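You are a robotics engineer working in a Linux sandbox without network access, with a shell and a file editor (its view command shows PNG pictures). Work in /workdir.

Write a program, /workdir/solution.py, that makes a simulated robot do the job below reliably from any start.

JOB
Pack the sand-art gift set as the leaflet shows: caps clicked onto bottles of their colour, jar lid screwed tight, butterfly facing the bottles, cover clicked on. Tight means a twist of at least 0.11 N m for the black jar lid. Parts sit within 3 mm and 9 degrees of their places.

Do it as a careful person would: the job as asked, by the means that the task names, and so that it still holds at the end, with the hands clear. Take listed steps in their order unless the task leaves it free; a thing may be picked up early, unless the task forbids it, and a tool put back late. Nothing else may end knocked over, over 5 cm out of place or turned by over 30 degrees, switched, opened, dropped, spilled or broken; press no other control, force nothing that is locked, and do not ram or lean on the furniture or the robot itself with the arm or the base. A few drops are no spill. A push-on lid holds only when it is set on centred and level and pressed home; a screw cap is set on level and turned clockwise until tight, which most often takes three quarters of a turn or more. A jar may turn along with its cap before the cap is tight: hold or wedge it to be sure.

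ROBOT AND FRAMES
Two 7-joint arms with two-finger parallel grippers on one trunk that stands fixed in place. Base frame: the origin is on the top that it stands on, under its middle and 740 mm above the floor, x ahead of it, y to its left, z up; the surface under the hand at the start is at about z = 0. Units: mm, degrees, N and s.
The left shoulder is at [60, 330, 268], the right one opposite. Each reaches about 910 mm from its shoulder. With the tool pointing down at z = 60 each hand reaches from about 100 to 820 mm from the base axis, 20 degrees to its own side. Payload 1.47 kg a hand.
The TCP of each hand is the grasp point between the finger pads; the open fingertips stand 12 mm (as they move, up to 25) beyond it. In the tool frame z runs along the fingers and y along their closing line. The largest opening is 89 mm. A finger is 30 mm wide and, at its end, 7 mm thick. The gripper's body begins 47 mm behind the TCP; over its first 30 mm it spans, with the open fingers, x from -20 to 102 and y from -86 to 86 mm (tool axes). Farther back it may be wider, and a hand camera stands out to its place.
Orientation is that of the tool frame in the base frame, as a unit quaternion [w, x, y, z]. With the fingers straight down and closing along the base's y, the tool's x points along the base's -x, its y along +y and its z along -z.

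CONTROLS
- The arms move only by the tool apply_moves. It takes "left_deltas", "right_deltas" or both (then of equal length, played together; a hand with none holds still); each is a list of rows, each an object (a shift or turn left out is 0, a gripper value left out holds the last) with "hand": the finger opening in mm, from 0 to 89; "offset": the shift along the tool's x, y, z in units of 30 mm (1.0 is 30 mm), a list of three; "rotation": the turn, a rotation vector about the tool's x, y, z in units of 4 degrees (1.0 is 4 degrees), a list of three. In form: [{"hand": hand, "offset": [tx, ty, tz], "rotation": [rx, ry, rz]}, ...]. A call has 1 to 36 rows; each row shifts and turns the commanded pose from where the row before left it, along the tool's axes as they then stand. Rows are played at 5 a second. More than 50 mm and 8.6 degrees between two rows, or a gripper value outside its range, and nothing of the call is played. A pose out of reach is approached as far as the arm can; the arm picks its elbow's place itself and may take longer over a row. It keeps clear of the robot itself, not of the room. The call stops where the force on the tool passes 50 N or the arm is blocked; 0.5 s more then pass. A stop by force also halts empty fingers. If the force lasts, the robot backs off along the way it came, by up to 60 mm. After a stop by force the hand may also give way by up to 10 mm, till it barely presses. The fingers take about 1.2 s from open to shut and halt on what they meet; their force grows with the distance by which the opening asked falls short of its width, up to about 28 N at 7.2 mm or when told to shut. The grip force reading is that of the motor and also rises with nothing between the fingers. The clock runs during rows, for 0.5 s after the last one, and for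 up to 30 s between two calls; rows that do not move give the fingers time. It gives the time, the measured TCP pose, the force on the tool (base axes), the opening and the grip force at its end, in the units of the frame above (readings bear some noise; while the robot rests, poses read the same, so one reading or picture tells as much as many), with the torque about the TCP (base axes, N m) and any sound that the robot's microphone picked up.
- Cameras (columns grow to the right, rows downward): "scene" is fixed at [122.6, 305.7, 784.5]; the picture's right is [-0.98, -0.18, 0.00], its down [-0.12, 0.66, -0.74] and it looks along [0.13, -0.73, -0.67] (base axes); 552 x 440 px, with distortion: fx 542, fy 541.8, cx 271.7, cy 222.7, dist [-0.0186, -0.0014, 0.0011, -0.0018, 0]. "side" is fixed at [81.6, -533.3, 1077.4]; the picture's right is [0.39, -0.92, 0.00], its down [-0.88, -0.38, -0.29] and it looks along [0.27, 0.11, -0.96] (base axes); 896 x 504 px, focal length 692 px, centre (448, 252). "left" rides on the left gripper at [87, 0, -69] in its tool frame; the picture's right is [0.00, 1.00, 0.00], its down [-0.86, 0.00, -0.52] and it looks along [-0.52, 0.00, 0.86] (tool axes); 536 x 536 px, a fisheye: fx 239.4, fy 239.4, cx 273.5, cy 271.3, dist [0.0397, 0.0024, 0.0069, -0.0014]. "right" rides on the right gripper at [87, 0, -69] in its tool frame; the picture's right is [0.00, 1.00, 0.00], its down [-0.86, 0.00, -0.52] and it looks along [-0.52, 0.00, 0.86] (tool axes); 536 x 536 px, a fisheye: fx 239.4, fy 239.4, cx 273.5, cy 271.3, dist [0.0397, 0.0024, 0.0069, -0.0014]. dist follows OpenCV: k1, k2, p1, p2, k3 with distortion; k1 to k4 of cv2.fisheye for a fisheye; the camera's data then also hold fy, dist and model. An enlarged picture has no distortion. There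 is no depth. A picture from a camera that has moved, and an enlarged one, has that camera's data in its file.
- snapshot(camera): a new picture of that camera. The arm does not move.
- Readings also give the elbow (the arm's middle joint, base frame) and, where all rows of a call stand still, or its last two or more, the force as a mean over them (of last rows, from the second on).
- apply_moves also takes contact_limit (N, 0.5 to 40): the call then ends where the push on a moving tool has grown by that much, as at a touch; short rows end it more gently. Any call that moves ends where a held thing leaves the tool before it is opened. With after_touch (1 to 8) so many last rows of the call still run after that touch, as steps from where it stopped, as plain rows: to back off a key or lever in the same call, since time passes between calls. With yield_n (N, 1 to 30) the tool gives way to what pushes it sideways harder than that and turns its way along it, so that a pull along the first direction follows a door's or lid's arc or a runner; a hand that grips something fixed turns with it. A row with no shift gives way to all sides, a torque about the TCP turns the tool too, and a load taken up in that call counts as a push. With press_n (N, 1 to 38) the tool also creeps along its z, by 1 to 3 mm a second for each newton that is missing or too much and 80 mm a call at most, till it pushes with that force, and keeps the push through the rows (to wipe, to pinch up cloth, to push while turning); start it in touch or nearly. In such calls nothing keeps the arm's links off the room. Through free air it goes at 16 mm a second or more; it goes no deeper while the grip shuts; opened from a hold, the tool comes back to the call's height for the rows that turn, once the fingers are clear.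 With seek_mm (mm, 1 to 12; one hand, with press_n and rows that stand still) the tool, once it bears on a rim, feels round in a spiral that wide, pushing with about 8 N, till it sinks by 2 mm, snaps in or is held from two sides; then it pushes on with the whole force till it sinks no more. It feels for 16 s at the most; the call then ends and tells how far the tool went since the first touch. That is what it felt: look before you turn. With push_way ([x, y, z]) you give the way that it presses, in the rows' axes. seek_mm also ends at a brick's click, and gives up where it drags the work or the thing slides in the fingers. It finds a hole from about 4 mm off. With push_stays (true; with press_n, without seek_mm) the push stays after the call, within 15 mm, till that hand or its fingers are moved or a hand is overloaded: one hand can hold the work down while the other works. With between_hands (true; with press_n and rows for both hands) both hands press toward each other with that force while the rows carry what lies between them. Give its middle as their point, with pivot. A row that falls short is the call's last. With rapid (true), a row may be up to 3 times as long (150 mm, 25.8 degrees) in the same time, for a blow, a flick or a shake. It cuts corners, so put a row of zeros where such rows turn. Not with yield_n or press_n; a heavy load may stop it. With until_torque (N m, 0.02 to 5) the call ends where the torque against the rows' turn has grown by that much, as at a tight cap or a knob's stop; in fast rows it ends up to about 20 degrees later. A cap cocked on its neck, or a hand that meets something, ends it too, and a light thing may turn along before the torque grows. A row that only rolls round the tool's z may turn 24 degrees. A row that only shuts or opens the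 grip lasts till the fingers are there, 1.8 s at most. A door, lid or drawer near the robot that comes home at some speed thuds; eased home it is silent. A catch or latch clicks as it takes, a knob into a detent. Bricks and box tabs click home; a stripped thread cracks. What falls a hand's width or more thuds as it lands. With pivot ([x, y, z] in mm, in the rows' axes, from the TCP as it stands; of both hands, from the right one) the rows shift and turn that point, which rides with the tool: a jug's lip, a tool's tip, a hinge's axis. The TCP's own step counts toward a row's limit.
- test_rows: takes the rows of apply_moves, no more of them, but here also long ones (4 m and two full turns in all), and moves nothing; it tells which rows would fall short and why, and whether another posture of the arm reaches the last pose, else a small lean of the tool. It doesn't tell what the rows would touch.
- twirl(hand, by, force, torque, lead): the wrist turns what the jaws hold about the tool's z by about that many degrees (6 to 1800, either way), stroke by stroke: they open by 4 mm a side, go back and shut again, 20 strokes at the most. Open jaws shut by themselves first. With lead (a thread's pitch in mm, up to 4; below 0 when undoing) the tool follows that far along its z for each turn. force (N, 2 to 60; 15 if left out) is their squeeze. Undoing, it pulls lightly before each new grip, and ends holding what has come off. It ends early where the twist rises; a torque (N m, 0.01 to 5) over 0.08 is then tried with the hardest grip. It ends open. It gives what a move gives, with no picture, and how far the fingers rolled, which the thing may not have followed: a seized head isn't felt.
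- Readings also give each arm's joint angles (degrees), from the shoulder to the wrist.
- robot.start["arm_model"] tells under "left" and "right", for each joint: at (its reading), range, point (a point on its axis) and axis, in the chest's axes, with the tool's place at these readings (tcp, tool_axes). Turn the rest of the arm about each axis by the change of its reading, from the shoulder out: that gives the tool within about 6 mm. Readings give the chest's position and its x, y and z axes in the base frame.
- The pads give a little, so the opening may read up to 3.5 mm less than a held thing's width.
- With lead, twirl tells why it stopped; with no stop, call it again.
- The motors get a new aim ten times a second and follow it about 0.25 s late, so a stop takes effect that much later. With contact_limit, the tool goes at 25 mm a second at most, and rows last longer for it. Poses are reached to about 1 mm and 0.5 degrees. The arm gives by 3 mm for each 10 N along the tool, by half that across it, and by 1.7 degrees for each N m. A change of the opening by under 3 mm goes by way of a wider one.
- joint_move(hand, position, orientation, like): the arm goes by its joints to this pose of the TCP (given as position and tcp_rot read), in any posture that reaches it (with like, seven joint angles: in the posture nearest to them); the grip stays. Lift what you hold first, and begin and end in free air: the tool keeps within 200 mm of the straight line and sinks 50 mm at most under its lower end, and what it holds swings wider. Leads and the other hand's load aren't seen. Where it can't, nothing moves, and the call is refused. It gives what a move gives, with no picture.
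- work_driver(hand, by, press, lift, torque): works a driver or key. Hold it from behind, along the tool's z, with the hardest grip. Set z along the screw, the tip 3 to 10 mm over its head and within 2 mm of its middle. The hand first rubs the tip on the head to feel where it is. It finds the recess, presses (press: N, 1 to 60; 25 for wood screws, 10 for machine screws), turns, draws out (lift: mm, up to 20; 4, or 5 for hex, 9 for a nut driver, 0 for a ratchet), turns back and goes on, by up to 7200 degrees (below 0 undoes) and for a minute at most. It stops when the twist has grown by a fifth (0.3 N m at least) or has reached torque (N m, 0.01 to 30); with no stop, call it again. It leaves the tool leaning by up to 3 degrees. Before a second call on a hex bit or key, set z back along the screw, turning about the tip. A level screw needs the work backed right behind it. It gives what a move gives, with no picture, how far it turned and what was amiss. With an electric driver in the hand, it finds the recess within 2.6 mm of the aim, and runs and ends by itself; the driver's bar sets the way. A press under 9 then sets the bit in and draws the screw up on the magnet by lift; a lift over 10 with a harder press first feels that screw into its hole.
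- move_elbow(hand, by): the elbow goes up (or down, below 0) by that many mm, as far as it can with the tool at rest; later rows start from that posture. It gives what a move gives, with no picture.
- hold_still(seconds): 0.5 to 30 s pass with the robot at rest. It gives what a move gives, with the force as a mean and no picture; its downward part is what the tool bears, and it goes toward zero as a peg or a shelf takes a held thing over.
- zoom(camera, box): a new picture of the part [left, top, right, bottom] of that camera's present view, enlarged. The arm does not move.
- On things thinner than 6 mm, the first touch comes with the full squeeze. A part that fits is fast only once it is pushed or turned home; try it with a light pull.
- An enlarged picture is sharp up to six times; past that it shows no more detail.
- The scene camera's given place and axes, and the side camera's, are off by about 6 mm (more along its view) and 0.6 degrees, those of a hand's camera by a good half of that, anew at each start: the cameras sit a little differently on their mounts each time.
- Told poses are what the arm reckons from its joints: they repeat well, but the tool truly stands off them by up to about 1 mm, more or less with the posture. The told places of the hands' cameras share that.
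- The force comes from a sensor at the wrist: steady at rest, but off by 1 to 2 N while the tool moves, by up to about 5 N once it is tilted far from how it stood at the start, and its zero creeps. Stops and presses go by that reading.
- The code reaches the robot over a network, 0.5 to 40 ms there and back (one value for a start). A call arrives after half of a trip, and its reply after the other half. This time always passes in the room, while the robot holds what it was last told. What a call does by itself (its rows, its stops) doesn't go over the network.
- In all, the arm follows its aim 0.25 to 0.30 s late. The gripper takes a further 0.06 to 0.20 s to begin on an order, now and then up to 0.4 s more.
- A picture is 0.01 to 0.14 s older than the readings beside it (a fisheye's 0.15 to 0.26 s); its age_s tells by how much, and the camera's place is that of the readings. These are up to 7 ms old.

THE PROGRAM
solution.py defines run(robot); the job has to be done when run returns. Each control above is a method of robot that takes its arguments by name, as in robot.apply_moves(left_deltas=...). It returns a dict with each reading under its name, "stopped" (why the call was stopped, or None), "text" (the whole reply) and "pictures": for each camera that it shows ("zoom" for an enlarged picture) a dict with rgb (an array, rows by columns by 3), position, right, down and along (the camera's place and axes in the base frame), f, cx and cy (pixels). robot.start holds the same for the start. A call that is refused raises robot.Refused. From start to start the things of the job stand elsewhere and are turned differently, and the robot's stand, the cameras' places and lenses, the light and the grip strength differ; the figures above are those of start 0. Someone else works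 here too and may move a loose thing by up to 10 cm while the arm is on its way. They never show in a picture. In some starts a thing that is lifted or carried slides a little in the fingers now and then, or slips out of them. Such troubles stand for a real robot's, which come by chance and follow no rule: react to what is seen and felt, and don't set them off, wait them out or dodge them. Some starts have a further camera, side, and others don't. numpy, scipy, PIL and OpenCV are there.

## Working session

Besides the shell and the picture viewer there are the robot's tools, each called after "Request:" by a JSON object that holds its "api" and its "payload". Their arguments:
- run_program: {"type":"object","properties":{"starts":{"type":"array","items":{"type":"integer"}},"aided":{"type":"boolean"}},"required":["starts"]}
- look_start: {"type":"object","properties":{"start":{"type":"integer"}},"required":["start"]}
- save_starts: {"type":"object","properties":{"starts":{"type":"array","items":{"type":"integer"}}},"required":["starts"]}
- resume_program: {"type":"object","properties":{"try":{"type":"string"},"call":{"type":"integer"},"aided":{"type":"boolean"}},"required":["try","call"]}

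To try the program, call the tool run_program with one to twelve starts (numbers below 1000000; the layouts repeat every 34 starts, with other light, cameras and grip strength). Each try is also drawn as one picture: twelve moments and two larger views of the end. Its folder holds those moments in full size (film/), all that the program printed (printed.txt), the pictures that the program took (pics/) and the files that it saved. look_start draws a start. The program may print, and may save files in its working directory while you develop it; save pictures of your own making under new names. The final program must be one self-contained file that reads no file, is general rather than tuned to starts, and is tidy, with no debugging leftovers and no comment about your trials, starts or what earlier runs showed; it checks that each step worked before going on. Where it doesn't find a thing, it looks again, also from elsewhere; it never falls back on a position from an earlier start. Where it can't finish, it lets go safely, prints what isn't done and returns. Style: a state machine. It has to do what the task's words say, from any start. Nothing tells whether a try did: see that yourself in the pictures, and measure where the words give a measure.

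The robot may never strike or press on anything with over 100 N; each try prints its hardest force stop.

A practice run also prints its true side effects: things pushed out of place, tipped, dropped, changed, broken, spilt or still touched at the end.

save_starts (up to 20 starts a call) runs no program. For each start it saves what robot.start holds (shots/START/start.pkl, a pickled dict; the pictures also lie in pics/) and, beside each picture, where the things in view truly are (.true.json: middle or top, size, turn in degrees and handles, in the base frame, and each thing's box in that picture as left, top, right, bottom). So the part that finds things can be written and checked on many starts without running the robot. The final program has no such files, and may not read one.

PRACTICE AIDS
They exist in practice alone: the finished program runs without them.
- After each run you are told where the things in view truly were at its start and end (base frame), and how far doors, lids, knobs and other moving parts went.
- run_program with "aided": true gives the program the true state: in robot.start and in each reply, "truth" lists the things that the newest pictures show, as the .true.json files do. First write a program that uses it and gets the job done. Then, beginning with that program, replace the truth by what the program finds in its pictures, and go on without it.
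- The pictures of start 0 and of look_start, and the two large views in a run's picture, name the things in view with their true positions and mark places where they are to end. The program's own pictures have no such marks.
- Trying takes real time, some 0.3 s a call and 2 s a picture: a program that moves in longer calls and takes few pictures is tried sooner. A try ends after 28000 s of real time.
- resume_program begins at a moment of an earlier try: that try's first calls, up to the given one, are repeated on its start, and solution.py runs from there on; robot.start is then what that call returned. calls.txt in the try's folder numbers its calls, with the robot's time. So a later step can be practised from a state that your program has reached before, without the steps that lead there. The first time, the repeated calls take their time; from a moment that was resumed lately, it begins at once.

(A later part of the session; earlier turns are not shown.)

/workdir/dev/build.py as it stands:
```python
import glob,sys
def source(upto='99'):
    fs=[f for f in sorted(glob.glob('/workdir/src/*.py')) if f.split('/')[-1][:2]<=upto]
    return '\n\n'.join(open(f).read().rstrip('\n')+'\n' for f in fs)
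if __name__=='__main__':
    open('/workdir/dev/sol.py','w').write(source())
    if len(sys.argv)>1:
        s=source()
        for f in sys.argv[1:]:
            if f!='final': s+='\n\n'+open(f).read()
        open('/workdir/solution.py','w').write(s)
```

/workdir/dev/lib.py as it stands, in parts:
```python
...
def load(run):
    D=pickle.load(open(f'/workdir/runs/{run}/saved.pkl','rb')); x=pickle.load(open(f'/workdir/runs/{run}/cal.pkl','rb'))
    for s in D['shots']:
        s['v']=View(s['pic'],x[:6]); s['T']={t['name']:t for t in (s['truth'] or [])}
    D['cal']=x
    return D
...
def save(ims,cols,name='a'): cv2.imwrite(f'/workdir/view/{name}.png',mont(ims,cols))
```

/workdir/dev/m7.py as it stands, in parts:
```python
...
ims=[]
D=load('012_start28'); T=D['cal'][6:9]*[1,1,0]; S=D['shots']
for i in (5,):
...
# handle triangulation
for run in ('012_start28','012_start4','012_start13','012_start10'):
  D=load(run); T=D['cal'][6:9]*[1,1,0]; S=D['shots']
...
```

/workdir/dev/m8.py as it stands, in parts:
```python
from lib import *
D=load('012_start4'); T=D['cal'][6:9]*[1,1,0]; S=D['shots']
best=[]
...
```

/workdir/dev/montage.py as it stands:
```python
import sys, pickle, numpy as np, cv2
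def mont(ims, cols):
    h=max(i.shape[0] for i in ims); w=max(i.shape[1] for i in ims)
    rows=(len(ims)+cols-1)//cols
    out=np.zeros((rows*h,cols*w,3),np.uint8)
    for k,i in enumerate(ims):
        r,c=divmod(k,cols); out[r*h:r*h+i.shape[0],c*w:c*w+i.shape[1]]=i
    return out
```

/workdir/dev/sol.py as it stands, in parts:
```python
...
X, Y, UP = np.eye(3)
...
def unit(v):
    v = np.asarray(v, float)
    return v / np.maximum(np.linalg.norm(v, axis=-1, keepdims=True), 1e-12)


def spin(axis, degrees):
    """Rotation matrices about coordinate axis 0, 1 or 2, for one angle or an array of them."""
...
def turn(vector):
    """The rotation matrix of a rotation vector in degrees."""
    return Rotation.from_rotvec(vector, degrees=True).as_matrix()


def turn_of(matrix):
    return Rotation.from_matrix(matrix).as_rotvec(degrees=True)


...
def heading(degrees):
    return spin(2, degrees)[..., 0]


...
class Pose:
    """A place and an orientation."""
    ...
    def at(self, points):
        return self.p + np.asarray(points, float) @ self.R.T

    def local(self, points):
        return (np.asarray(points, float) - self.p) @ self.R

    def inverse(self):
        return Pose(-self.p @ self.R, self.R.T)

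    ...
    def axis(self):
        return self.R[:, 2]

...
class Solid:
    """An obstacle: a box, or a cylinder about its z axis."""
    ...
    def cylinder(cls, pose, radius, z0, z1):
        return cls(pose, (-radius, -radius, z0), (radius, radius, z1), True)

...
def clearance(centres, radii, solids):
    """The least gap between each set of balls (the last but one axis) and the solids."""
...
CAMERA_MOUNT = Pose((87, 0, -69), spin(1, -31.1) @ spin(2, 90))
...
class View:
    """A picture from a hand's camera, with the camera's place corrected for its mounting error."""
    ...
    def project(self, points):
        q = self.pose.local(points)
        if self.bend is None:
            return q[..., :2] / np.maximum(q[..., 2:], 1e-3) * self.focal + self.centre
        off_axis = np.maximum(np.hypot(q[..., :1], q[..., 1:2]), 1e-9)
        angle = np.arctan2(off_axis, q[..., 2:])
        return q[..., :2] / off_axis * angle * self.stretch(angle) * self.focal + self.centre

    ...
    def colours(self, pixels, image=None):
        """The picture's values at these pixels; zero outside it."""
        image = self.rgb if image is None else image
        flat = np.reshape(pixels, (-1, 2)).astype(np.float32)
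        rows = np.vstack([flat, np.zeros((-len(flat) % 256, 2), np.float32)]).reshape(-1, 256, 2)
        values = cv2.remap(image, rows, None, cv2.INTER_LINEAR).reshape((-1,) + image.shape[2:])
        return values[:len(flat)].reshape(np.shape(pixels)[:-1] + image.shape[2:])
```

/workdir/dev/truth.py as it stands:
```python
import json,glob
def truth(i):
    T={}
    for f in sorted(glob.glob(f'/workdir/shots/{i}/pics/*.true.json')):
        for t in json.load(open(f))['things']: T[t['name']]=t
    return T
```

View /workdir/view/a.png

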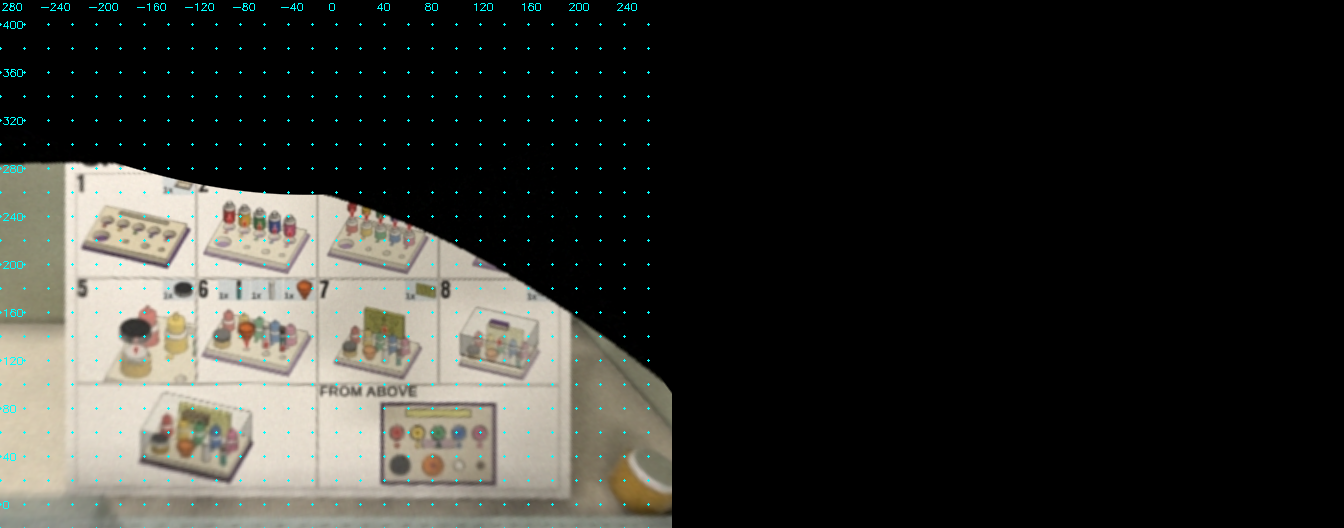

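```bash
cd /workdir/dev && cat > m9.py <<'E'
from lib import *
from truth import truth
HOLES=np.array([(20,76-38*i,14.7) for i in range(5)]+[(-40,70,19.7),(-40,10,7.1),(-40,-38,9.7),(-40,-78,7.1)],float)
def spot(view):
    grid=np.stack(np.meshgrid(np.arange(100,750,2.),np.arange(-750,300,2.),34.,indexing='ij'),-1)[:,:,0]
    grey=view.colours(view.project(grid)).mean(-1); grey=np.log(grey+10)
    best=(0,None)
    patch=np.stack(np.meshgrid(np.arange(-76,77,2.),np.arange(-106,107,2.),0.,indexing='ij'),-1)[:,:,0]
    for yaw in range(-12,13,4):
        p=patch@spin(2,yaw)
        top=(np.abs(p[...,0])<70)&(np.abs(p[...,1])<100)&~((np.abs(p[...,0]-56)<7)&(np.abs(p[...,1])<60))
        for x,y,r in HOLES: top&=np.hypot(p[...,0]-x,p[...,1]-y)>r
        m=cv2.matchTemplate(grey,cv2.GaussianBlur(top.astype(np.float32),(0,0),1),cv2.TM_CCOEFF_NORMED)
        i,j=np.unravel_index(np.argmax(m),m.shape)
        if m[i,j]>best[0]: best=(m[i,j],grid[i+38,j+53],yaw)
    return best
for i in range(34):
    s=pickle.load(open(f'/workdir/shots/{i}/start.pkl','rb')); T=truth(i); c=np.array(T['butterfly card pack']['centre'])+[145,-257.5,0]
    o=[]
    for k in('right','left'):
        b=spot(View(s['pictures'][k])); o.append(f"{k} {b[0]:.2f} {(b[1]-c)[:2]} {b[2]}")
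    print(i,c[:2],np.round(s['right_position']),np.round(s['left_position']),*o)
E
python3 m9.py
```

```text
0 [ 416.  -412.5] [  66. -624.  337.] [462. -20. 323.] right 0.43 [234.  450.5] -12 left 0.86 [-6.   0.5] 0
1 [ 416.  -312.5] [ 371. -545.  335.] [385. -74. 308.] right 0.87 [-4.   2.5] 0 left 0.88 [0.  0.5] 0
2 [ 416.  -312.5] [ 417. -478.  318.] [388. -53. 282.] right 0.90 [-2.   2.5] 0 left 0.91 [-2.   8.5] 0
3 [ 416.  -162.5] [ 385. -370.  307.] [521.  26. 334.] right 0.87 [-6.   2.5] 0 left 0.89 [2.  0.5] 0
4 [ 416.  -212.5] [ 280. -409.  275.] [462. -20. 257.] right 0.82 [-2.  -5.5] 0 left 0.83 [-4.  -1.5] 0
5 [ 416.  -212.5] [ 300. -353.  325.] [462. -32. 314.] right 0.84 [-2.  -1.5] 0 left 0.90 [0.  0.5] 0
6 [ 416.  -212.5] [ 267. -378.  290.] [462. -19. 259.] right 0.81 [-4.   0.5] 0 left 0.87 [-6.   2.5] 0
7 [ 416.  -412.5] [  66. -624.  353.] [463.  -6. 304.] right 0.39 [  4.  -67.5] 0 left 0.87 [-2.  -1.5] 0
8 [ 416.  -212.5] [ 335. -416.  348.] [514. -13. 257.] right 0.87 [-10.    0.5] 0 left 0.84 [-2.   2.5] 0
9 [ 416.  -162.5] [ 299. -352.  324.] [463.  -1. 277.] right 0.87 [-4.  -3.5] 0 left 0.86 [2.  4.5] 0
10 [ 416.  -212.5] [ 383. -414.  362.] [390. -34. 310.] right 0.90 [2.  0.5] 0 left 0.86 [-4.  -3.5] 0
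11 [ 416.  -212.5] [ 394. -413.  361.] [455. -82. 295.] right 0.91 [-6.  -3.5] 0 left 0.89 [ 8.  -1.5] 0
12 [ 416.  -312.5] [ 342. -376.  356.] [462. -24. 326.] right 0.89 [-4.  -5.5] 0 left 0.89 [-2.   8.5] 0
13 [ 416.  -312.5] [ 365. -527.  323.] [458. -67. 232.] right 0.84 [-2.   2.5] 0 left 0.88 [6.  0.5] 0
14 [ 366.  -212.5] [ 415. -437.  338.] [390. -36. 305.] right 0.90 [-4.  -3.5] 0 left 0.88 [ 2.  -3.5] 0
15 [ 416.  -312.5] [ 400. -501.  312.] [386. -64. 348.] right 0.88 [-2.  -3.5] 0 left 0.89 [4.  4.5] 0
16 [ 416.  -212.5] [ 304. -391.  335.] [390. -32. 291.] right 0.88 [-6.  -1.5] 0 left 0.87 [-2.  -1.5] 0
17 [ 416.  -212.5] [ 262. -381.  294.] [463.  -3. 284.] right 0.81 [ 0.  -1.5] 0 left 0.89 [4.  4.5] 0
18 [ 416.  -212.5] [ 280. -368.  341.] [454. -90. 297.] right 0.87 [-6.  -1.5] 0 left 0.90 [ 2.  -3.5] 0
19 [ 416.  -212.5] [ 399. -412.  297.] [386. -68. 349.] right 0.88 [-4.   0.5] 0 left 0.89 [ 2.  -1.5] 0
20 [ 416.  -312.5] [ 319. -440.  252.] [459. -61. 254.] right 0.83 [ 2.  -3.5] 0 left 0.87 [ 2.  -1.5] 0
21 [ 416.  -412.5] [  67. -623.  361.] [462. -14. 272.] right 0.41 [4.  4.5] 0 left 0.60 [-8.  -1.5] 0
22 [ 416.  -312.5] [ 377. -518.  318.] [388. -56. 329.] right 0.89 [4.  2.5] 0 left 0.87 [-2.  -1.5] 0
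23 [ 416.  -412.5] [  66. -624.  348.] [463. -12. 323.] right 0.39 [220.  446.5] -12 left 0.89 [-4.   0.5] 0
24 [ 416.  -262.5] [ 338. -488.  362.] [463.  -2. 337.] right 0.86 [-4.  -1.5] 0 left 0.89 [2.  0.5] 0
25 [ 416.  -412.5] [  67. -624.  345.] [495.  -1. 290.] right 0.39 [222.  436.5] -12 left 0.57 [-2.  12.5] 0
26 [ 416.  -262.5] [ 371. -452.  307.] [528. -18. 267.] right 0.85 [2.  2.5] 0 left 0.88 [2.  0.5] 0
27 [ 416.  -212.5] [ 268. -377.  314.] [462. -15. 342.] right 0.85 [-4.  -1.5] 0 left 0.90 [ 2.  -3.5] 0
28 [ 416.  -212.5] [ 354. -442.  362.] [384. -74. 359.] right 0.86 [0.  0.5] 0 left 0.87 [-2.  -1.5] 0
29 [ 416.  -212.5] [ 282. -367.  332.] [387. -59. 294.] right 0.82 [ 2.  -3.5] 0 left 0.84 [2.  0.5] 0
30 [ 416.  -162.5] [ 283. -366.  320.] [384. -71. 346.] right 0.85 [ 2.  -5.5] 0 left 0.84 [-6.   2.5] 0
31 [ 416.  -312.5] [ 358. -402.  348.] [463.  -5. 321.] right 0.86 [2.  0.5] 0 left 0.90 [-2.   0.5] 0
32 [ 416.  -212.5] [ 354. -410.  362.] [389. -46. 304.] right 0.89 [-2.  -5.5] 0 left 0.86 [-2.  -5.5] 0
33 [ 416.  -212.5] [ 278. -370.  336.] [387. -62. 319.] right 0.83 [0.  4.5] 0 left 0.89 [ 4.  -1.5] 0
```

```bash
cd /workdir && cat > src/45_shapes.py <<'E'
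# ---------------------------------------------------------------- the shapes of the parts


class Turned:
    """A part that is round about its z axis. Each ring is (z, radius, paint up to the next ring)."""

    def __init__(self, rings, band, grooves=()):
        self.z, self.r = (np.array([ring[k] for ring in rings], float) for k in (0, 1))
        self.paints = [ring[2] for ring in rings[:-1]]
        self.normals = unit(np.column_stack([np.diff(self.z), -np.diff(self.r)]))
        self.height, self.radius = self.z[-1], self.r.max()
        self.band, self.grooves = band, grooves
        self.middle = np.array([0, 0, self.height / 2])

    def radius_at(self, z):
        return np.interp(z, self.z + np.arange(len(self.z)) * 1e-6, self.r, -1, -1)

    def solids(self, pose):
        return [Solid.cylinder(pose, max(self.r[i:i + 2]), *self.z[i:i + 2])
                for i in np.nonzero(np.diff(self.z) > 0)[0]]

    def rims(self, count=16):
        """Points round all rings."""
        around = heading(np.arange(count) * 360 / count)
        return (self.r[:, None, None] * around + self.z[:, None, None] * UP).reshape(-1, 3)

    def skin(self, spacing):
        """Points spread over the surface, their normals times their areas, and their paints."""
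        points, normals, paints = [], [], []
        for i, (outward, upward) in enumerate(self.normals):
            length = np.hypot(self.z[i + 1] - self.z[i], self.r[i + 1] - self.r[i])
            rows = int(np.ceil(length / spacing))
            for k in range(rows):
                z, r = (a[i] + (a[i + 1] - a[i]) * (k + 0.5) / rows for a in (self.z, self.r))
                count = max(int(2 * np.pi * r / spacing), 3)
                around = heading((np.arange(count) + k / 2) * 360 / count)
                points.append(r * around + z * UP)
                normals.append((outward * around + upward * UP) * length / rows * 2 * np.pi * r / count)
                paints += [self.paints[i]] * count
        return np.vstack(points), np.vstack(normals), np.array(paints)

    def edges(self, eye):
        """Points and directions of the edges that show from the eye, all in the part's frame."""
        away, bearing = np.hypot(*eye[:2]), np.degrees(np.arctan2(eye[1], eye[0]))
        points, directions = [], []
        for i, (outward, upward) in enumerate(self.normals):
            lean = self.r[i] * outward - upward * (eye[2] - self.z[i])
            if abs(lean) < outward * away and self.z[i + 1] - self.z[i] > 2:
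                for side in (-1, 1):
                    out = heading(bearing + side * np.degrees(np.arccos(lean / outward / away)))
                    a, b = (self.r[j] * out + self.z[j] * UP for j in (i, i + 1))
                    points.append(np.linspace(a, b, int(np.linalg.norm(b - a) / 1.5) + 2)[1:-1])
                    directions.append(np.tile(unit(b - a), (len(points[-1]), 1)))
            if i:
                ring, along = circle((0, 0, self.z[i]), self.r[i])
                sight = unit(eye - ring)
                facing = [n[0] * np.sum(unit(ring * [1, 1, 0]) * sight, 1) + n[1] * sight[:, 2] > 0
                          for n in self.normals[i - 1:i + 1]]
                marked = self.paints[i] != self.paints[i - 1] or self.normals[i] @ self.normals[i - 1] < 0.4
                shows = facing[0] | facing[1] if marked else facing[0] ^ facing[1]
                points.append(ring[shows])
                directions.append(along[shows])
        for z, r in self.grooves:
            if (eye[2] - z) * (z - self.height / 2) > 0:
                for pile, new in zip((points, directions), circle((0, 0, z), r)):
                    pile.append(new)
        points, directions = np.vstack(points), np.vstack(directions)
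        path = points[:, None] + unit(eye - points)[:, None] * np.arange(1.5, 60, 2)[:, None]
        shows = np.all(np.hypot(path[..., 0], path[..., 1]) > self.radius_at(path[..., 2]) - 0.3, 1)
        return points[shows], directions[shows]


def circle(centre, radius):
    angles = np.linspace(0, 360, int(radius * 4) + 4, endpoint=False)
    return np.array(centre) + radius * heading(angles), heading(angles + 90)


def bottle(colour):
    return Turned([(0, 0, colour), (0, 12.5, colour), (1.5, 14, colour), (37, 14, "white"), (40, 14, "white"),
                   (44, 11.3, "white"), (44, 7.4, "white"), (51.5, 7.4, "white"), (53, 6.2, "foil"), (53, 0, "")],
                  band=(2, 40))


def cap(colour):
    return Turned([(0, 0, colour), (0, 11, colour), (13, 11, colour), (15.5, 4, colour), (25, 2.2, colour),
                   (25, 0, "")], band=(0, 13), grooves=[(0, 7.8)])


JAR = Turned([(0, 0, "gold"), (0, 17.3, "gold"), (1.5, 19, "gold"), (34, 19, "gold"), (34, 15.8, "white"),
              (42, 15.5, "foil"), (42, 0, "")], band=(2, 34))
LID = Turned([(0, 0, "black"), (0, 20.2, "black"), (11.3, 20.2, "black"), (12, 19.5, "black"), (12, 0, "")],
             band=(0, 11.5))
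FUNNEL = Turned([(0, 0, "orange"), (0, 6.3, "orange"), (12, 6.3, "orange"), (12, 11, "orange"),
                 (15, 11, "orange"), (35, 20, "orange"), (44, 20, "orange"), (44, 0, "")],
                band=(35, 44), grooves=[(44, 18)])
TUBE = Turned([(0, 0, "sticks"), (0, 8, "sticks"), (1, 9, "sticks"), (60, 9, "white"), (68, 9, "white"),
               (68, 0, "")], band=(2, 68))
BRUSH = Turned([(0, 0, "teal"), (0, 6.4, "teal"), (41, 6.4, "foil"), (52, 6.6, "bristles"), (64, 8, "bristles"),
                (70, 4.5, "bristles"), (70, 0, "")], band=(2, 52))
E
cat > src/48_fitting.py <<'E'
# ---------------------------------------------------------------- fitting shapes to pictures


def unhidden(points, eye, solids):
    """Which of the points the eye sees past the solids."""
    path = points[:, None] + unit(eye - points)[:, None] * np.geomspace(2, 130, 22)[:, None]
    return clearance(path, np.zeros(1), solids) > -0.3 if len(points) else np.zeros(0, bool)


def edge_strengths(view, pixels, across):
    """How sharply the colour changes at even steps across each edge point."""
    colours = view.colours(pixels[:, None] + across[:, None] * EDGE_STEPS[:, None])
    level = colours.mean(-1, keepdims=True)
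    shade = np.concatenate([level, 2 * (colours - level)], -1) / (level.mean(1, keepdims=True) + 40)
    strength = np.linalg.norm(ndimage.gaussian_filter1d(shade, 1.5, axis=1, order=1), axis=-1)
    return np.maximum(strength - 0.7 * ndimage.uniform_filter1d(strength, 13, axis=1), 0)


EDGE_STEPS = np.linspace(-1, 1, 61)


def fit_edges(views, shape, place, spread, reach=6.0, solids=lambda view: ()):
    """Finds the numbers x for which the shape, at place(x, view), lies on the edges in the views.

    Each number is thought to be zero within its spread. Also gives the share of edges that were found.
    """
    spread = np.array(spread, float)
    x, share = np.zeros(len(spread)), 0.0
    for span in np.geomspace(reach, 1.8, 4):
        slopes, strengths = [], []
        for view in views:
            pose = place(x, view)
            points, directions = shape.edges(pose.local(view.pose.p))
            pixels = view.project(pose.at(points))
            shown = np.all((pixels > 6) & (pixels < 530), 1) & unhidden(pose.at(points), view.pose.p, solids(view))
            points, directions, pixels = points[shown], directions[shown], pixels[shown]
            if len(points) < 10:
                continue
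            normals = unit(view.project(pose.at(points + 0.1 * directions)) - pixels)[:, ::-1] * [1, -1]
            scale = view.focal[0] / np.linalg.norm(pose.at(points) - view.pose.p, axis=1, keepdims=True)
            moved = [view.project(place(x + 0.01 * step, view).at(points)) for step in np.eye(len(x))]
            slopes.append(np.sum((moved - pixels) * normals, -1).T / scale / 0.01)
            strengths.append(edge_strengths(view, pixels, normals * scale * span))
        if not slopes:
            return x, 0.0
        slopes, strengths, offsets = np.vstack(slopes), np.vstack(strengths), EDGE_STEPS * span
        strengths = (strengths / (strengths + 0.02)) ** 2
        change = np.zeros(len(x))
        for blur in np.geomspace(span / 2.5, span / 8, 14):
            near = strengths * np.exp(-0.5 * ((offsets - (slopes @ change)[:, None]) / blur) ** 2)
            mass = near.sum(1)
            weights, aims = mass / (mass + 0.15), near @ offsets / (mass + 1e-9)
            prior = np.diag((2 * blur / spread) ** 2)
            change = np.linalg.solve(slopes.T * weights @ slopes + prior, slopes.T @ (weights * aims) - prior @ x)
        x, share = x + change, np.mean(near.max(1) > 0.02)
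    return x, share
E
python3 dev/build.py; cd dev; cat > m10.py <<'E'
from lib import *
import time
def shape_of(n):
    c=n.split()[0]
    return bottle(c) if 'bottle' in n else cap(c) if 'cap' in n else LID if 'lid' in n else JAR if 'jar' in n else FUNNEL if 'funnel' in n else TUBE if 'tube' in n else BRUSH
def draw(v,shape,pose,box=None):
    im=v.rgb[:,:,::-1].astype(np.uint8).copy(); pts,_=shape.edges(pose.local(v.pose.p))
    for u in v.project(pose.at(pts)): cv2.circle(im,tuple((u*16).round().astype(int)),16,(255,255,0),-1,cv2.LINE_AA,4)
    return im
if __name__=='__main__':
  rng=np.random.default_rng(0); ims=[]
  for run in('012_start28','012_start4','012_start13','012_start10'):
    D=load(run); S=D['shots'][15:]
    for n in dict.fromkeys(s['tag'] for s in S):
        ss=[s for s in S if s['tag']==n]; t=ss[0]['T'][n]; sh=shape_of(n); vs=[s['v'] for s in ss]
        if t['tilt']>5: continue
        c=np.array(t['centre'],float); c[2]=12.2 if c[2]-sh.height/2>6 else 0
        out=[];t0=time.time()
        for k in range(5):
            p0=c+[*rng.normal(0,2,2),0]
            x,share=fit_edges(vs,sh,lambda x,v:Pose(p0+x),[5,5,1.]); out.append([*(p0+x-c),share])
        out=np.array(out); print(run,n.ljust(20),np.median(out,0),'maxdev',np.abs(out-np.median(out,0)).max(0)[:3],round((time.time()-t0)/5,2))
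        if run=='012_start28': ims+=[draw(v,sh,Pose(c+np.median(out,0)[:3]))[90:450,90:450] for v in vs]
  save(ims,5)
E
python3 m10.py
```

```text
012_start28 stick tube           [ 0.38  0.64 -0.32  0.98] maxdev [0. 0. 0.] 0.02
012_start28 orange funnel        [0.28 0.79 0.17 0.99] maxdev [0. 0. 0.] 0.03
012_start28 glitter jar          [0.37 1.05 0.15 0.97] maxdev [0. 0. 0.] 0.03
012_start28 black jar lid        [ 0.24  1.26 -0.32  0.95] maxdev [0. 0. 0.] 0.01
012_start28 teal brush           [0.34 0.92 0.26 0.95] maxdev [0. 0. 0.] 0.02
012_start28 red sand bottle      [ 0.39  1.16 -0.14  0.93] maxdev [0. 0. 0.] 0.02
012_start28 pink nozzle cap      [0.54 0.96 0.44 1.  ] maxdev [0. 0. 0.] 0.01
012_start4 stick tube           [ 0.78 -0.87 -0.26  0.97] maxdev [0. 0. 0.] 0.02
012_start4 orange funnel        [ 0.51 -0.86  0.05  0.98] maxdev [0. 0. 0.] 0.03
012_start4 glitter jar          [ 0.57 -0.32  0.5   0.93] maxdev [0. 0. 0.] 0.03
012_start4 black jar lid        [ 0.76 -0.84 -0.37  1.  ] maxdev [0. 0. 0.] 0.01
012_start4 teal brush           [ 1.02 -0.71  0.05  0.91] maxdev [0. 0. 0.] 0.02
012_start4 pink nozzle cap      [ 0.76 -0.65  0.17  0.98] maxdev [0. 0. 0.] 0.01
012_start13 stick tube           [-0.17  1.39 -1.2   0.98] maxdev [0. 0. 0.] 0.02
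012_start13 orange funnel        [ 0.24  1.11 -0.79  0.99] maxdev [0. 0. 0.] 0.03
012_start13 black jar lid        [ 0.47  0.83 -0.85  0.95] maxdev [0. 0. 0.] 0.01
012_start13 teal brush           [ 0.05  1.22 -0.61  0.9 ] maxdev [0. 0. 0.] 0.02
012_start13 green sand bottle    [ 0.46  1.2  -0.35  0.99] maxdev [0. 0. 0.] 0.02
012_start13 pink nozzle cap      [ 0.28  0.84 -0.35  1.  ] maxdev [0. 0. 0.] 0.01
012_start10 stick tube           [-0.74  0.2  -0.12  0.91] maxdev [0. 0. 0.] 0.02
012_start10 glitter jar          [-0.69  0.94  0.66  0.9 ] maxdev [0. 0. 0.] 0.03
012_start10 black jar lid        [-0.97  0.75 -0.27  0.98] maxdev [0. 0. 0.] 0.01
012_start10 teal brush           [-0.67  0.63  0.49  0.85] maxdev [0. 0. 0.] 0.02
012_start10 green sand bottle    [-1.01  0.8  -0.02  0.98] maxdev [0. 0. 0.] 0.02
012_start10 red nozzle cap       [-0.51  0.83  0.6   0.97] maxdev [0. 0. 0.] 0.01
```

View /workdir/view/a.png

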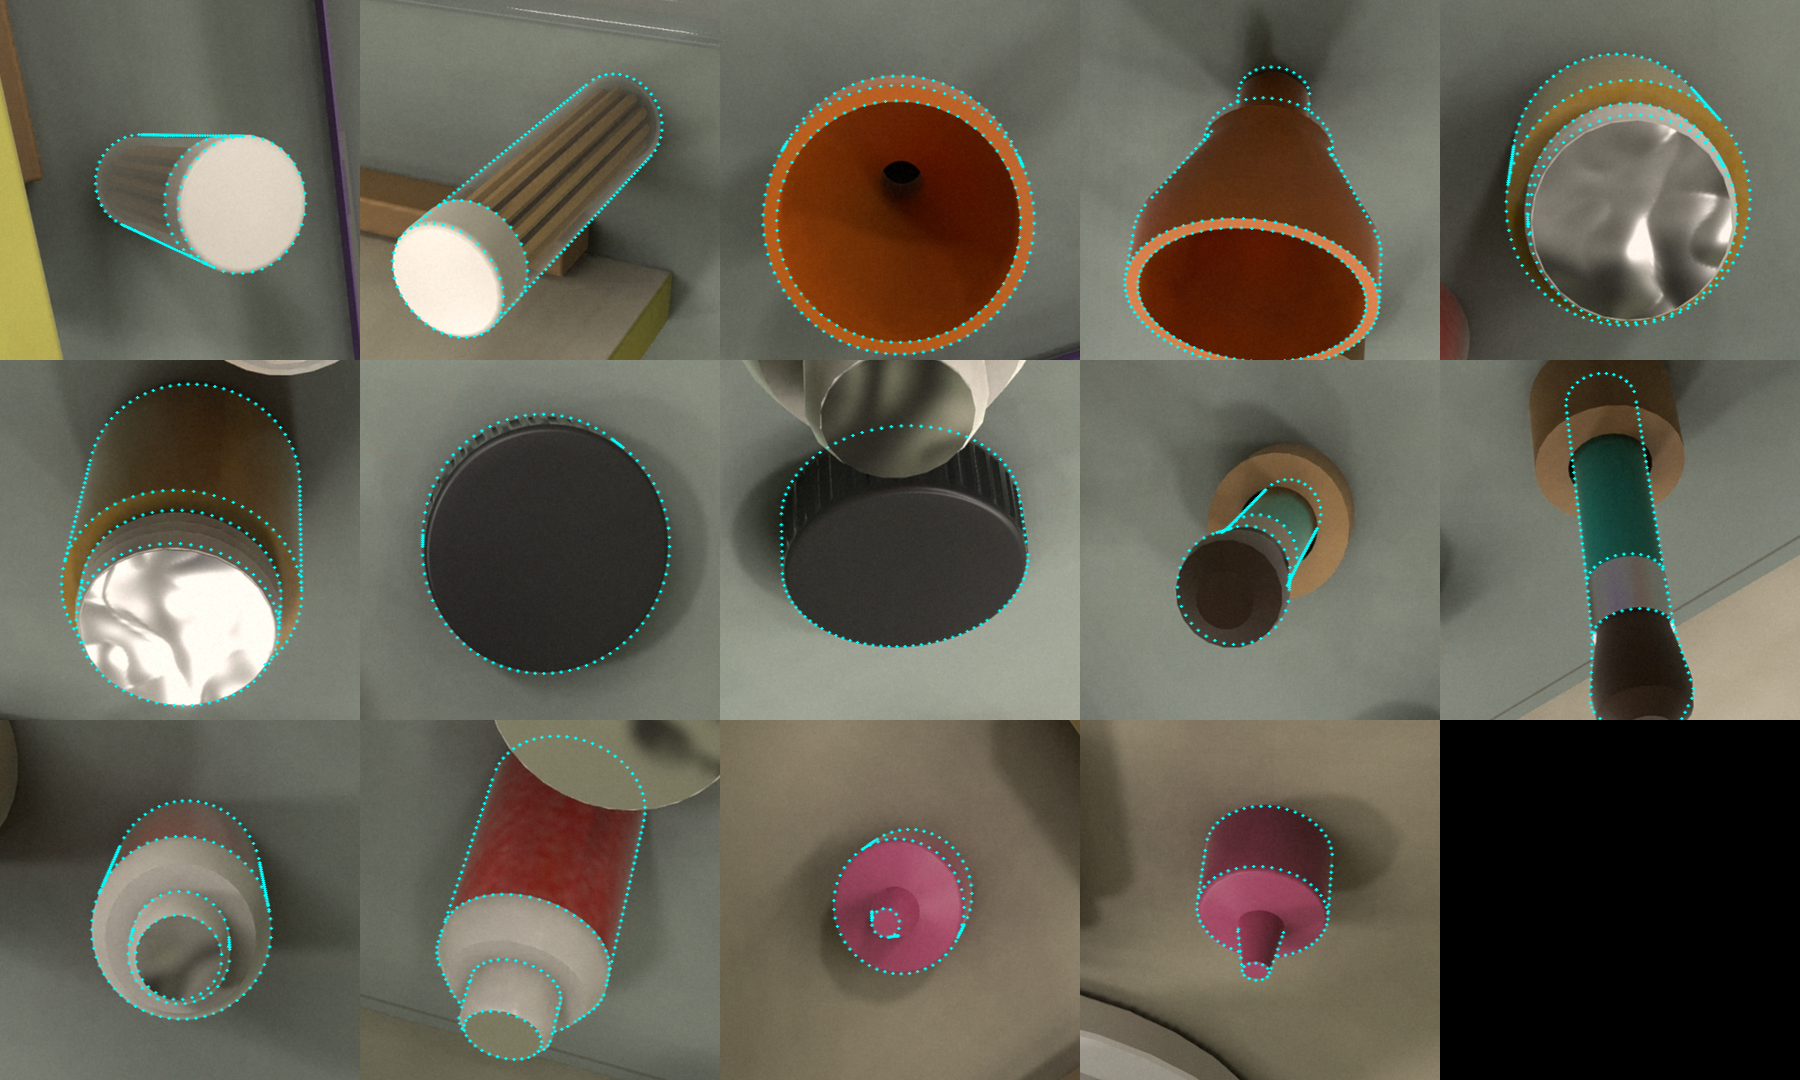

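```bash
cd /workdir && cat > src/50_room.py <<'E'
# ---------------------------------------------------------------- the work place, in the tray's frame

COLOURS = ["red", "yellow", "green", "blue", "pink"]
MAT_TOP, TRAY_TOP, WELL_FLOOR = 12.2, 34.0, 18.0
MAT = ((-209, -321, 0), (98, 361, MAT_TOP))
WELLS = {colour: (20, 76 - 38 * i, 14.7) for i, colour in enumerate(COLOURS)}
WELLS.update(jar=(-40, 70, 19.7), funnel=(-40, 10, 7.1), tube=(-40, -38, 9.7), brush=(-40, -78, 7.1))
DOTS = [(-3, WELLS[colour][1], 5) for colour in COLOURS]
SLOT = ((49, -60), (63, 60))
RINGS = [(-145, -12.5, 13.5), (-145, 62.5, 17), (-145, 137.5, 15)]


class Room:
    """What stands fixed round the tray. The tray's frame lies under its middle, level with the table."""

    def __init__(self, tray):
        self.tray = tray
        self.table = Solid(tray, (-900, -1500, -300), (900, 1500, 0))
        self.mat = Solid(tray, *MAT)
        self.insert = Solid(tray, (-70, -100, 0), (70, 100, TRAY_TOP))
        self.brackets = Solid(tray, (-84, -114, 0), (84, 114, 24))
        self.rings = [Solid.cylinder(tray + tray.R @ (x, y, 0), r, 0, MAT_TOP + 17) for x, y, r in RINGS]
        self.holder = Solid(tray, (-159, 216, 0), (-131, 299, MAT_TOP + 20))
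        self.leaflet = Solid(tray @ Pose((113, 0, 0), spin(1, 30)), (0, -196, 0), (70, 227, 320))
        self.bins = [Solid(tray, (-215, 388, 0), (-15, 700, 40)), Solid(tray, (-15, 455, 0), (200, 700, 40))]
        self.walls = [Solid(tray, (-900, -900, -300), (900, -337, 2000)),
                      Solid(tray, (330, -900, -300), (900, 1500, 2000))]
        self.stand = [Solid(Pose((0, 0, 0)), (-120, -50, 0), (80, 50, 190)),
                      Solid(Pose((0, 0, 0)), (-160, -35, 0), (0, 35, 950))]
        self.grounds = [self.table, self.mat]
        self.furniture = [self.insert, self.brackets, *self.rings, self.holder, self.leaflet,
                          *self.bins, *self.walls, *self.stand]

    def floor(self, points):
        """The height of the table or the mat under the points."""
        p = self.tray.local(points)[..., :2]
        return self.tray.p[2] + MAT_TOP * np.all((p > MAT[0][:2]) & (p < MAT[1][:2]), -1)


class TrayTop:
    """The holes and dots in the tray's top."""

    def edges(self, eye):
        circles = [circle((x, y, TRAY_TOP), r) for x, y, r in [*WELLS.values(), *DOTS]]
        return [np.vstack(part) for part in zip(*circles)]

    def picture(self, points):
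        x, y = points[..., 0], points[..., 1]
        bright = (np.abs(x) < 70) & (np.abs(y) < 100)
        bright &= ~np.all((points[..., :2] > SLOT[0]) & (points[..., :2] < SLOT[1]), -1)
        for well in WELLS.values():
            bright &= np.hypot(x - well[0], y - well[1]) > well[2]
        return cv2.GaussianBlur(bright.astype(np.float32), (0, 0), 1)


def level_grid(low, high, z, step):
    xs, ys = (np.arange(low[k], high[k] + step / 2, step) for k in (0, 1))
    return np.stack(np.broadcast_arrays(xs[:, None], ys, z), -1)


def spot_tray(view):
    """How well the tray's top matches in this view, and where."""
    grid, patch = level_grid((150, -700), (700, 200), TRAY_TOP, 2), level_grid((-76, -106), (76, 106), 0, 2)
    grey = np.log(view.colours(view.project(grid)).mean(-1) + 10)
    found = []
    for yaw in range(-12, 13, 4):
        match = cv2.matchTemplate(grey, TrayTop().picture(patch @ spin(2, yaw)), cv2.TM_CCOEFF_NORMED)
        i, j = np.unravel_index(np.argmax(match), match.shape)
        middle = grid[i + len(patch) // 2, j + patch.shape[1] // 2]
        found.append((match[i, j], Pose(middle * [1, 1, 0], spin(2, yaw))))
    return max(found, key=lambda pair: pair[0])


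def calibrate(views, tray):
    """The camera's mounting error, the tray's place and the share of edges found, from views of the tray."""
    def shifted(x):
        return Pose(tray.p + x[6:9], spin(2, x[9]) @ tray.R)

    def place(x, view):
        return view.pose @ (view.told @ Pose(x[:3], turn(x[3:6]))).inverse() @ shifted(x)

    x, share = fit_edges(views, TrayTop(), place, [5, 5, 8, 0.6, 0.6, 0.6, 20, 20, 2, 4], reach=10, rounds=7)
    return x[:6], shifted(x), share
E
sed -i 's/def fit_edges(views, shape, place, spread, reach=6.0, solids=lambda view: ()):/def fit_edges(views, shape, place, spread, reach=6.0, rounds=4, solids=lambda view: ()):/; s/np.geomspace(reach, 1.8, 4)/np.geomspace(reach, 1.8, rounds)/' src/48_fitting.py
python3 dev/build.py; cd dev; cat > m11.py <<'E'
from lib import *
import time
for run in('012_start28','012_start4','012_start13','012_start10'):
    D=load(run); vs=[View(s['pic']) for s in D['shots'][12:15]]; t0=time.time()
    m,tray=spot_tray(vs[0]); e,tray,share=calibrate(vs,tray)
    print(m,e,tray.p,turn_of(tray.R),share,D['cal'],time.time()-t0)
E
python3 m11.py
```

```text
0.81631225 [ 0.12  1.85  2.68  0.25 -0.11  0.06] [ 416.24 -211.81    0.13] [ 0.   0.  -0.3] 1.0 [  -0.43    1.81    2.84    0.28    0.11   -0.16  416.23 -212.04   33.89    0.07] 0.17745685577392578
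0.8277304 [ 2.11  0.69 -4.88  0.12  0.02  0.03] [ 416.83 -213.67   -0.31] [0.   0.   0.27] 1.0 [   2.64    1.35   -5.15    0.26   -0.18    0.16  416.73 -213.83   33.95    0.15] 0.16492319107055664
0.736981 [-1.16 -2.25  4.87 -0.32  0.12  0.17] [ 416.18 -311.44   -0.06] [ 0.    0.   -0.16] 1.0 [  -1.47   -2.4     5.54   -0.23    0.27    0.    416.17 -311.56   33.18    0.12] 0.16405344009399414
0.843259 [-0.25 -1.7  -3.89  0.04 -0.1  -0.06] [ 415.01 -212.34    0.09] [ 0.    0.   -0.07] 1.0 [  -0.24   -1.46   -3.51    0.16   -0.08   -0.14  415.02 -212.49   33.9     0.09] 0.16387295722961426
```

```bash
cd /workdir/dev; cat > m12.py <<'E'
from lib import *
o=[]
for i in range(34):
    s=pickle.load(open(f'/workdir/shots/{i}/start.pkl','rb'))
    for k in('right','left'):
        p=s['pictures'][k]; v=View(p); tool=Pose(s[k+'_position'],Rotation.from_quat(np.roll(s[k+'_tcp_rot'],-1)).as_matrix())
        m=tool.inverse()@v.told; o.append([*m.p,*turn_of(CAMERA_MOUNT.R.T@m.R),p['f'],p['cx'],p['cy'],*p['rgb'].shape[:2]])
o=np.array(o); print(o.min(0),o.max(0),sep='\n')
print([(k,p['rgb'].shape,p.get('model')) for k,p in s['pictures'].items()])
E
python3 m12.py
```

```text
[ 85.4   -1.2  -70.3   -0.16  -0.15  -0.1  239.4  273.5  271.3  536.   536.  ]
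[ 88.     1.4  -68.62   0.06   0.12   0.17 239.4  273.5  271.3  536.   536.  ]
[('scene', (440, 552, 3), 'radial'), ('right', (536, 536, 3), 'fisheye'), ('left', (536, 536, 3), 'fisheye'), ('side', (504, 896, 3), None)]
```

```bash
cd /workdir/dev; cat > m12.py <<'E'
from lib import *
for run in('012_start28','012_start4','012_start13','012_start10'):
    D=load(run); o=[]
    for s in D['shots']:
        m=Pose(s['p'],s['R']).inverse()@s['v'].told; o.append([*m.p,*turn_of(CAMERA_MOUNT.R.T@m.R)])
    print(np.mean(o,0),np.std(o,0))
print({k:v for k,v in s['pic'].items() if k!='rgb'}, s['p'])
E
python3 m12.py
```

```text
[ 86.67  -0.24 -69.02  -0.04  -0.03   0.05] [0.68 0.84 0.29 0.04 0.04 0.05]
[ 87.09  -0.03 -68.82  -0.02   0.04  -0.02] [0.72 0.74 0.35 0.06 0.07 0.06]
[ 86.51   0.01 -69.19  -0.06   0.01   0.04] [0.44 0.61 0.2  0.07 0.06 0.05]
[ 86.48  -0.08 -69.17  -0.05  -0.     0.  ] [0.67 0.52 0.21 0.05 0.05 0.04]
{'position': array([ 305.6, -390.5,  134.2]), 'right': array([ 0.86, -0.49, -0.16]), 'down': array([-0.09, -0.45,  0.89]), 'along': array([-0.51, -0.75, -0.43]), 'f': 962.7, 'cx': 270.1, 'cy': 549.2, 'age_s': 0.171} [ 250.  -486.3  124.1]
```

```bash
cd /workdir/dev; cat > m12.py <<'E'
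from lib import *
for run in('012_start28','012_start4','012_start13','012_start10'):
    D=load(run); A=[];b=[]
    for s in D['shots']:
        A.append(np.hstack([s['R'],np.eye(3)])); b.append(s['v'].told.p-s['p'])
    x=np.linalg.lstsq(np.vstack(A),np.ravel(b),rcond=None)[0]; r=(np.vstack(A)@x-np.ravel(b)).reshape(-1,3); print(x,r.std(0))
print(r[::2])
print(repr(s['pic']['right'].tolist()), s['pic']['position'].tolist())
E
python3 m12.py
```

```text
[ 86.7    0.01 -69.37   0.52   0.96  -0.41] [0.15 0.16 0.14]
[ 86.66  -0.02 -69.31   0.77  -0.87  -0.42] [0.17 0.16 0.16]
[ 86.68  -0.02 -69.3   -0.16   0.71  -0.22] [0.15 0.16 0.15]
[ 86.67   0.03 -69.34  -0.62   0.55  -0.28] [0.13 0.17 0.12]
[[ 0.19  0.07 -0.05]
 [-0.07 -0.07 -0.08]
 [-0.09 -0.06  0.08]
 [ 0.03 -0.1  -0.01]
 [-0.19  0.03  0.06]
 [ 0.19 -0.13  0.14]
 [ 0.01  0.22  0.05]
 [-0.07  0.01 -0.07]
 [-0.07  0.34  0.19]
 [ 0.01  0.2   0.04]
 [-0.05  0.12 -0.07]
 [-0.17 -0.36 -0.16]
 [ 0.03 -0.17 -0.05]
 [ 0.1   0.12 -0.3 ]
 [-0.05 -0.04  0.32]
 [ 0.19 -0.23  0.07]]
[0.8563, -0.4908, -0.1606] [305.6, -390.5, 134.2]
```

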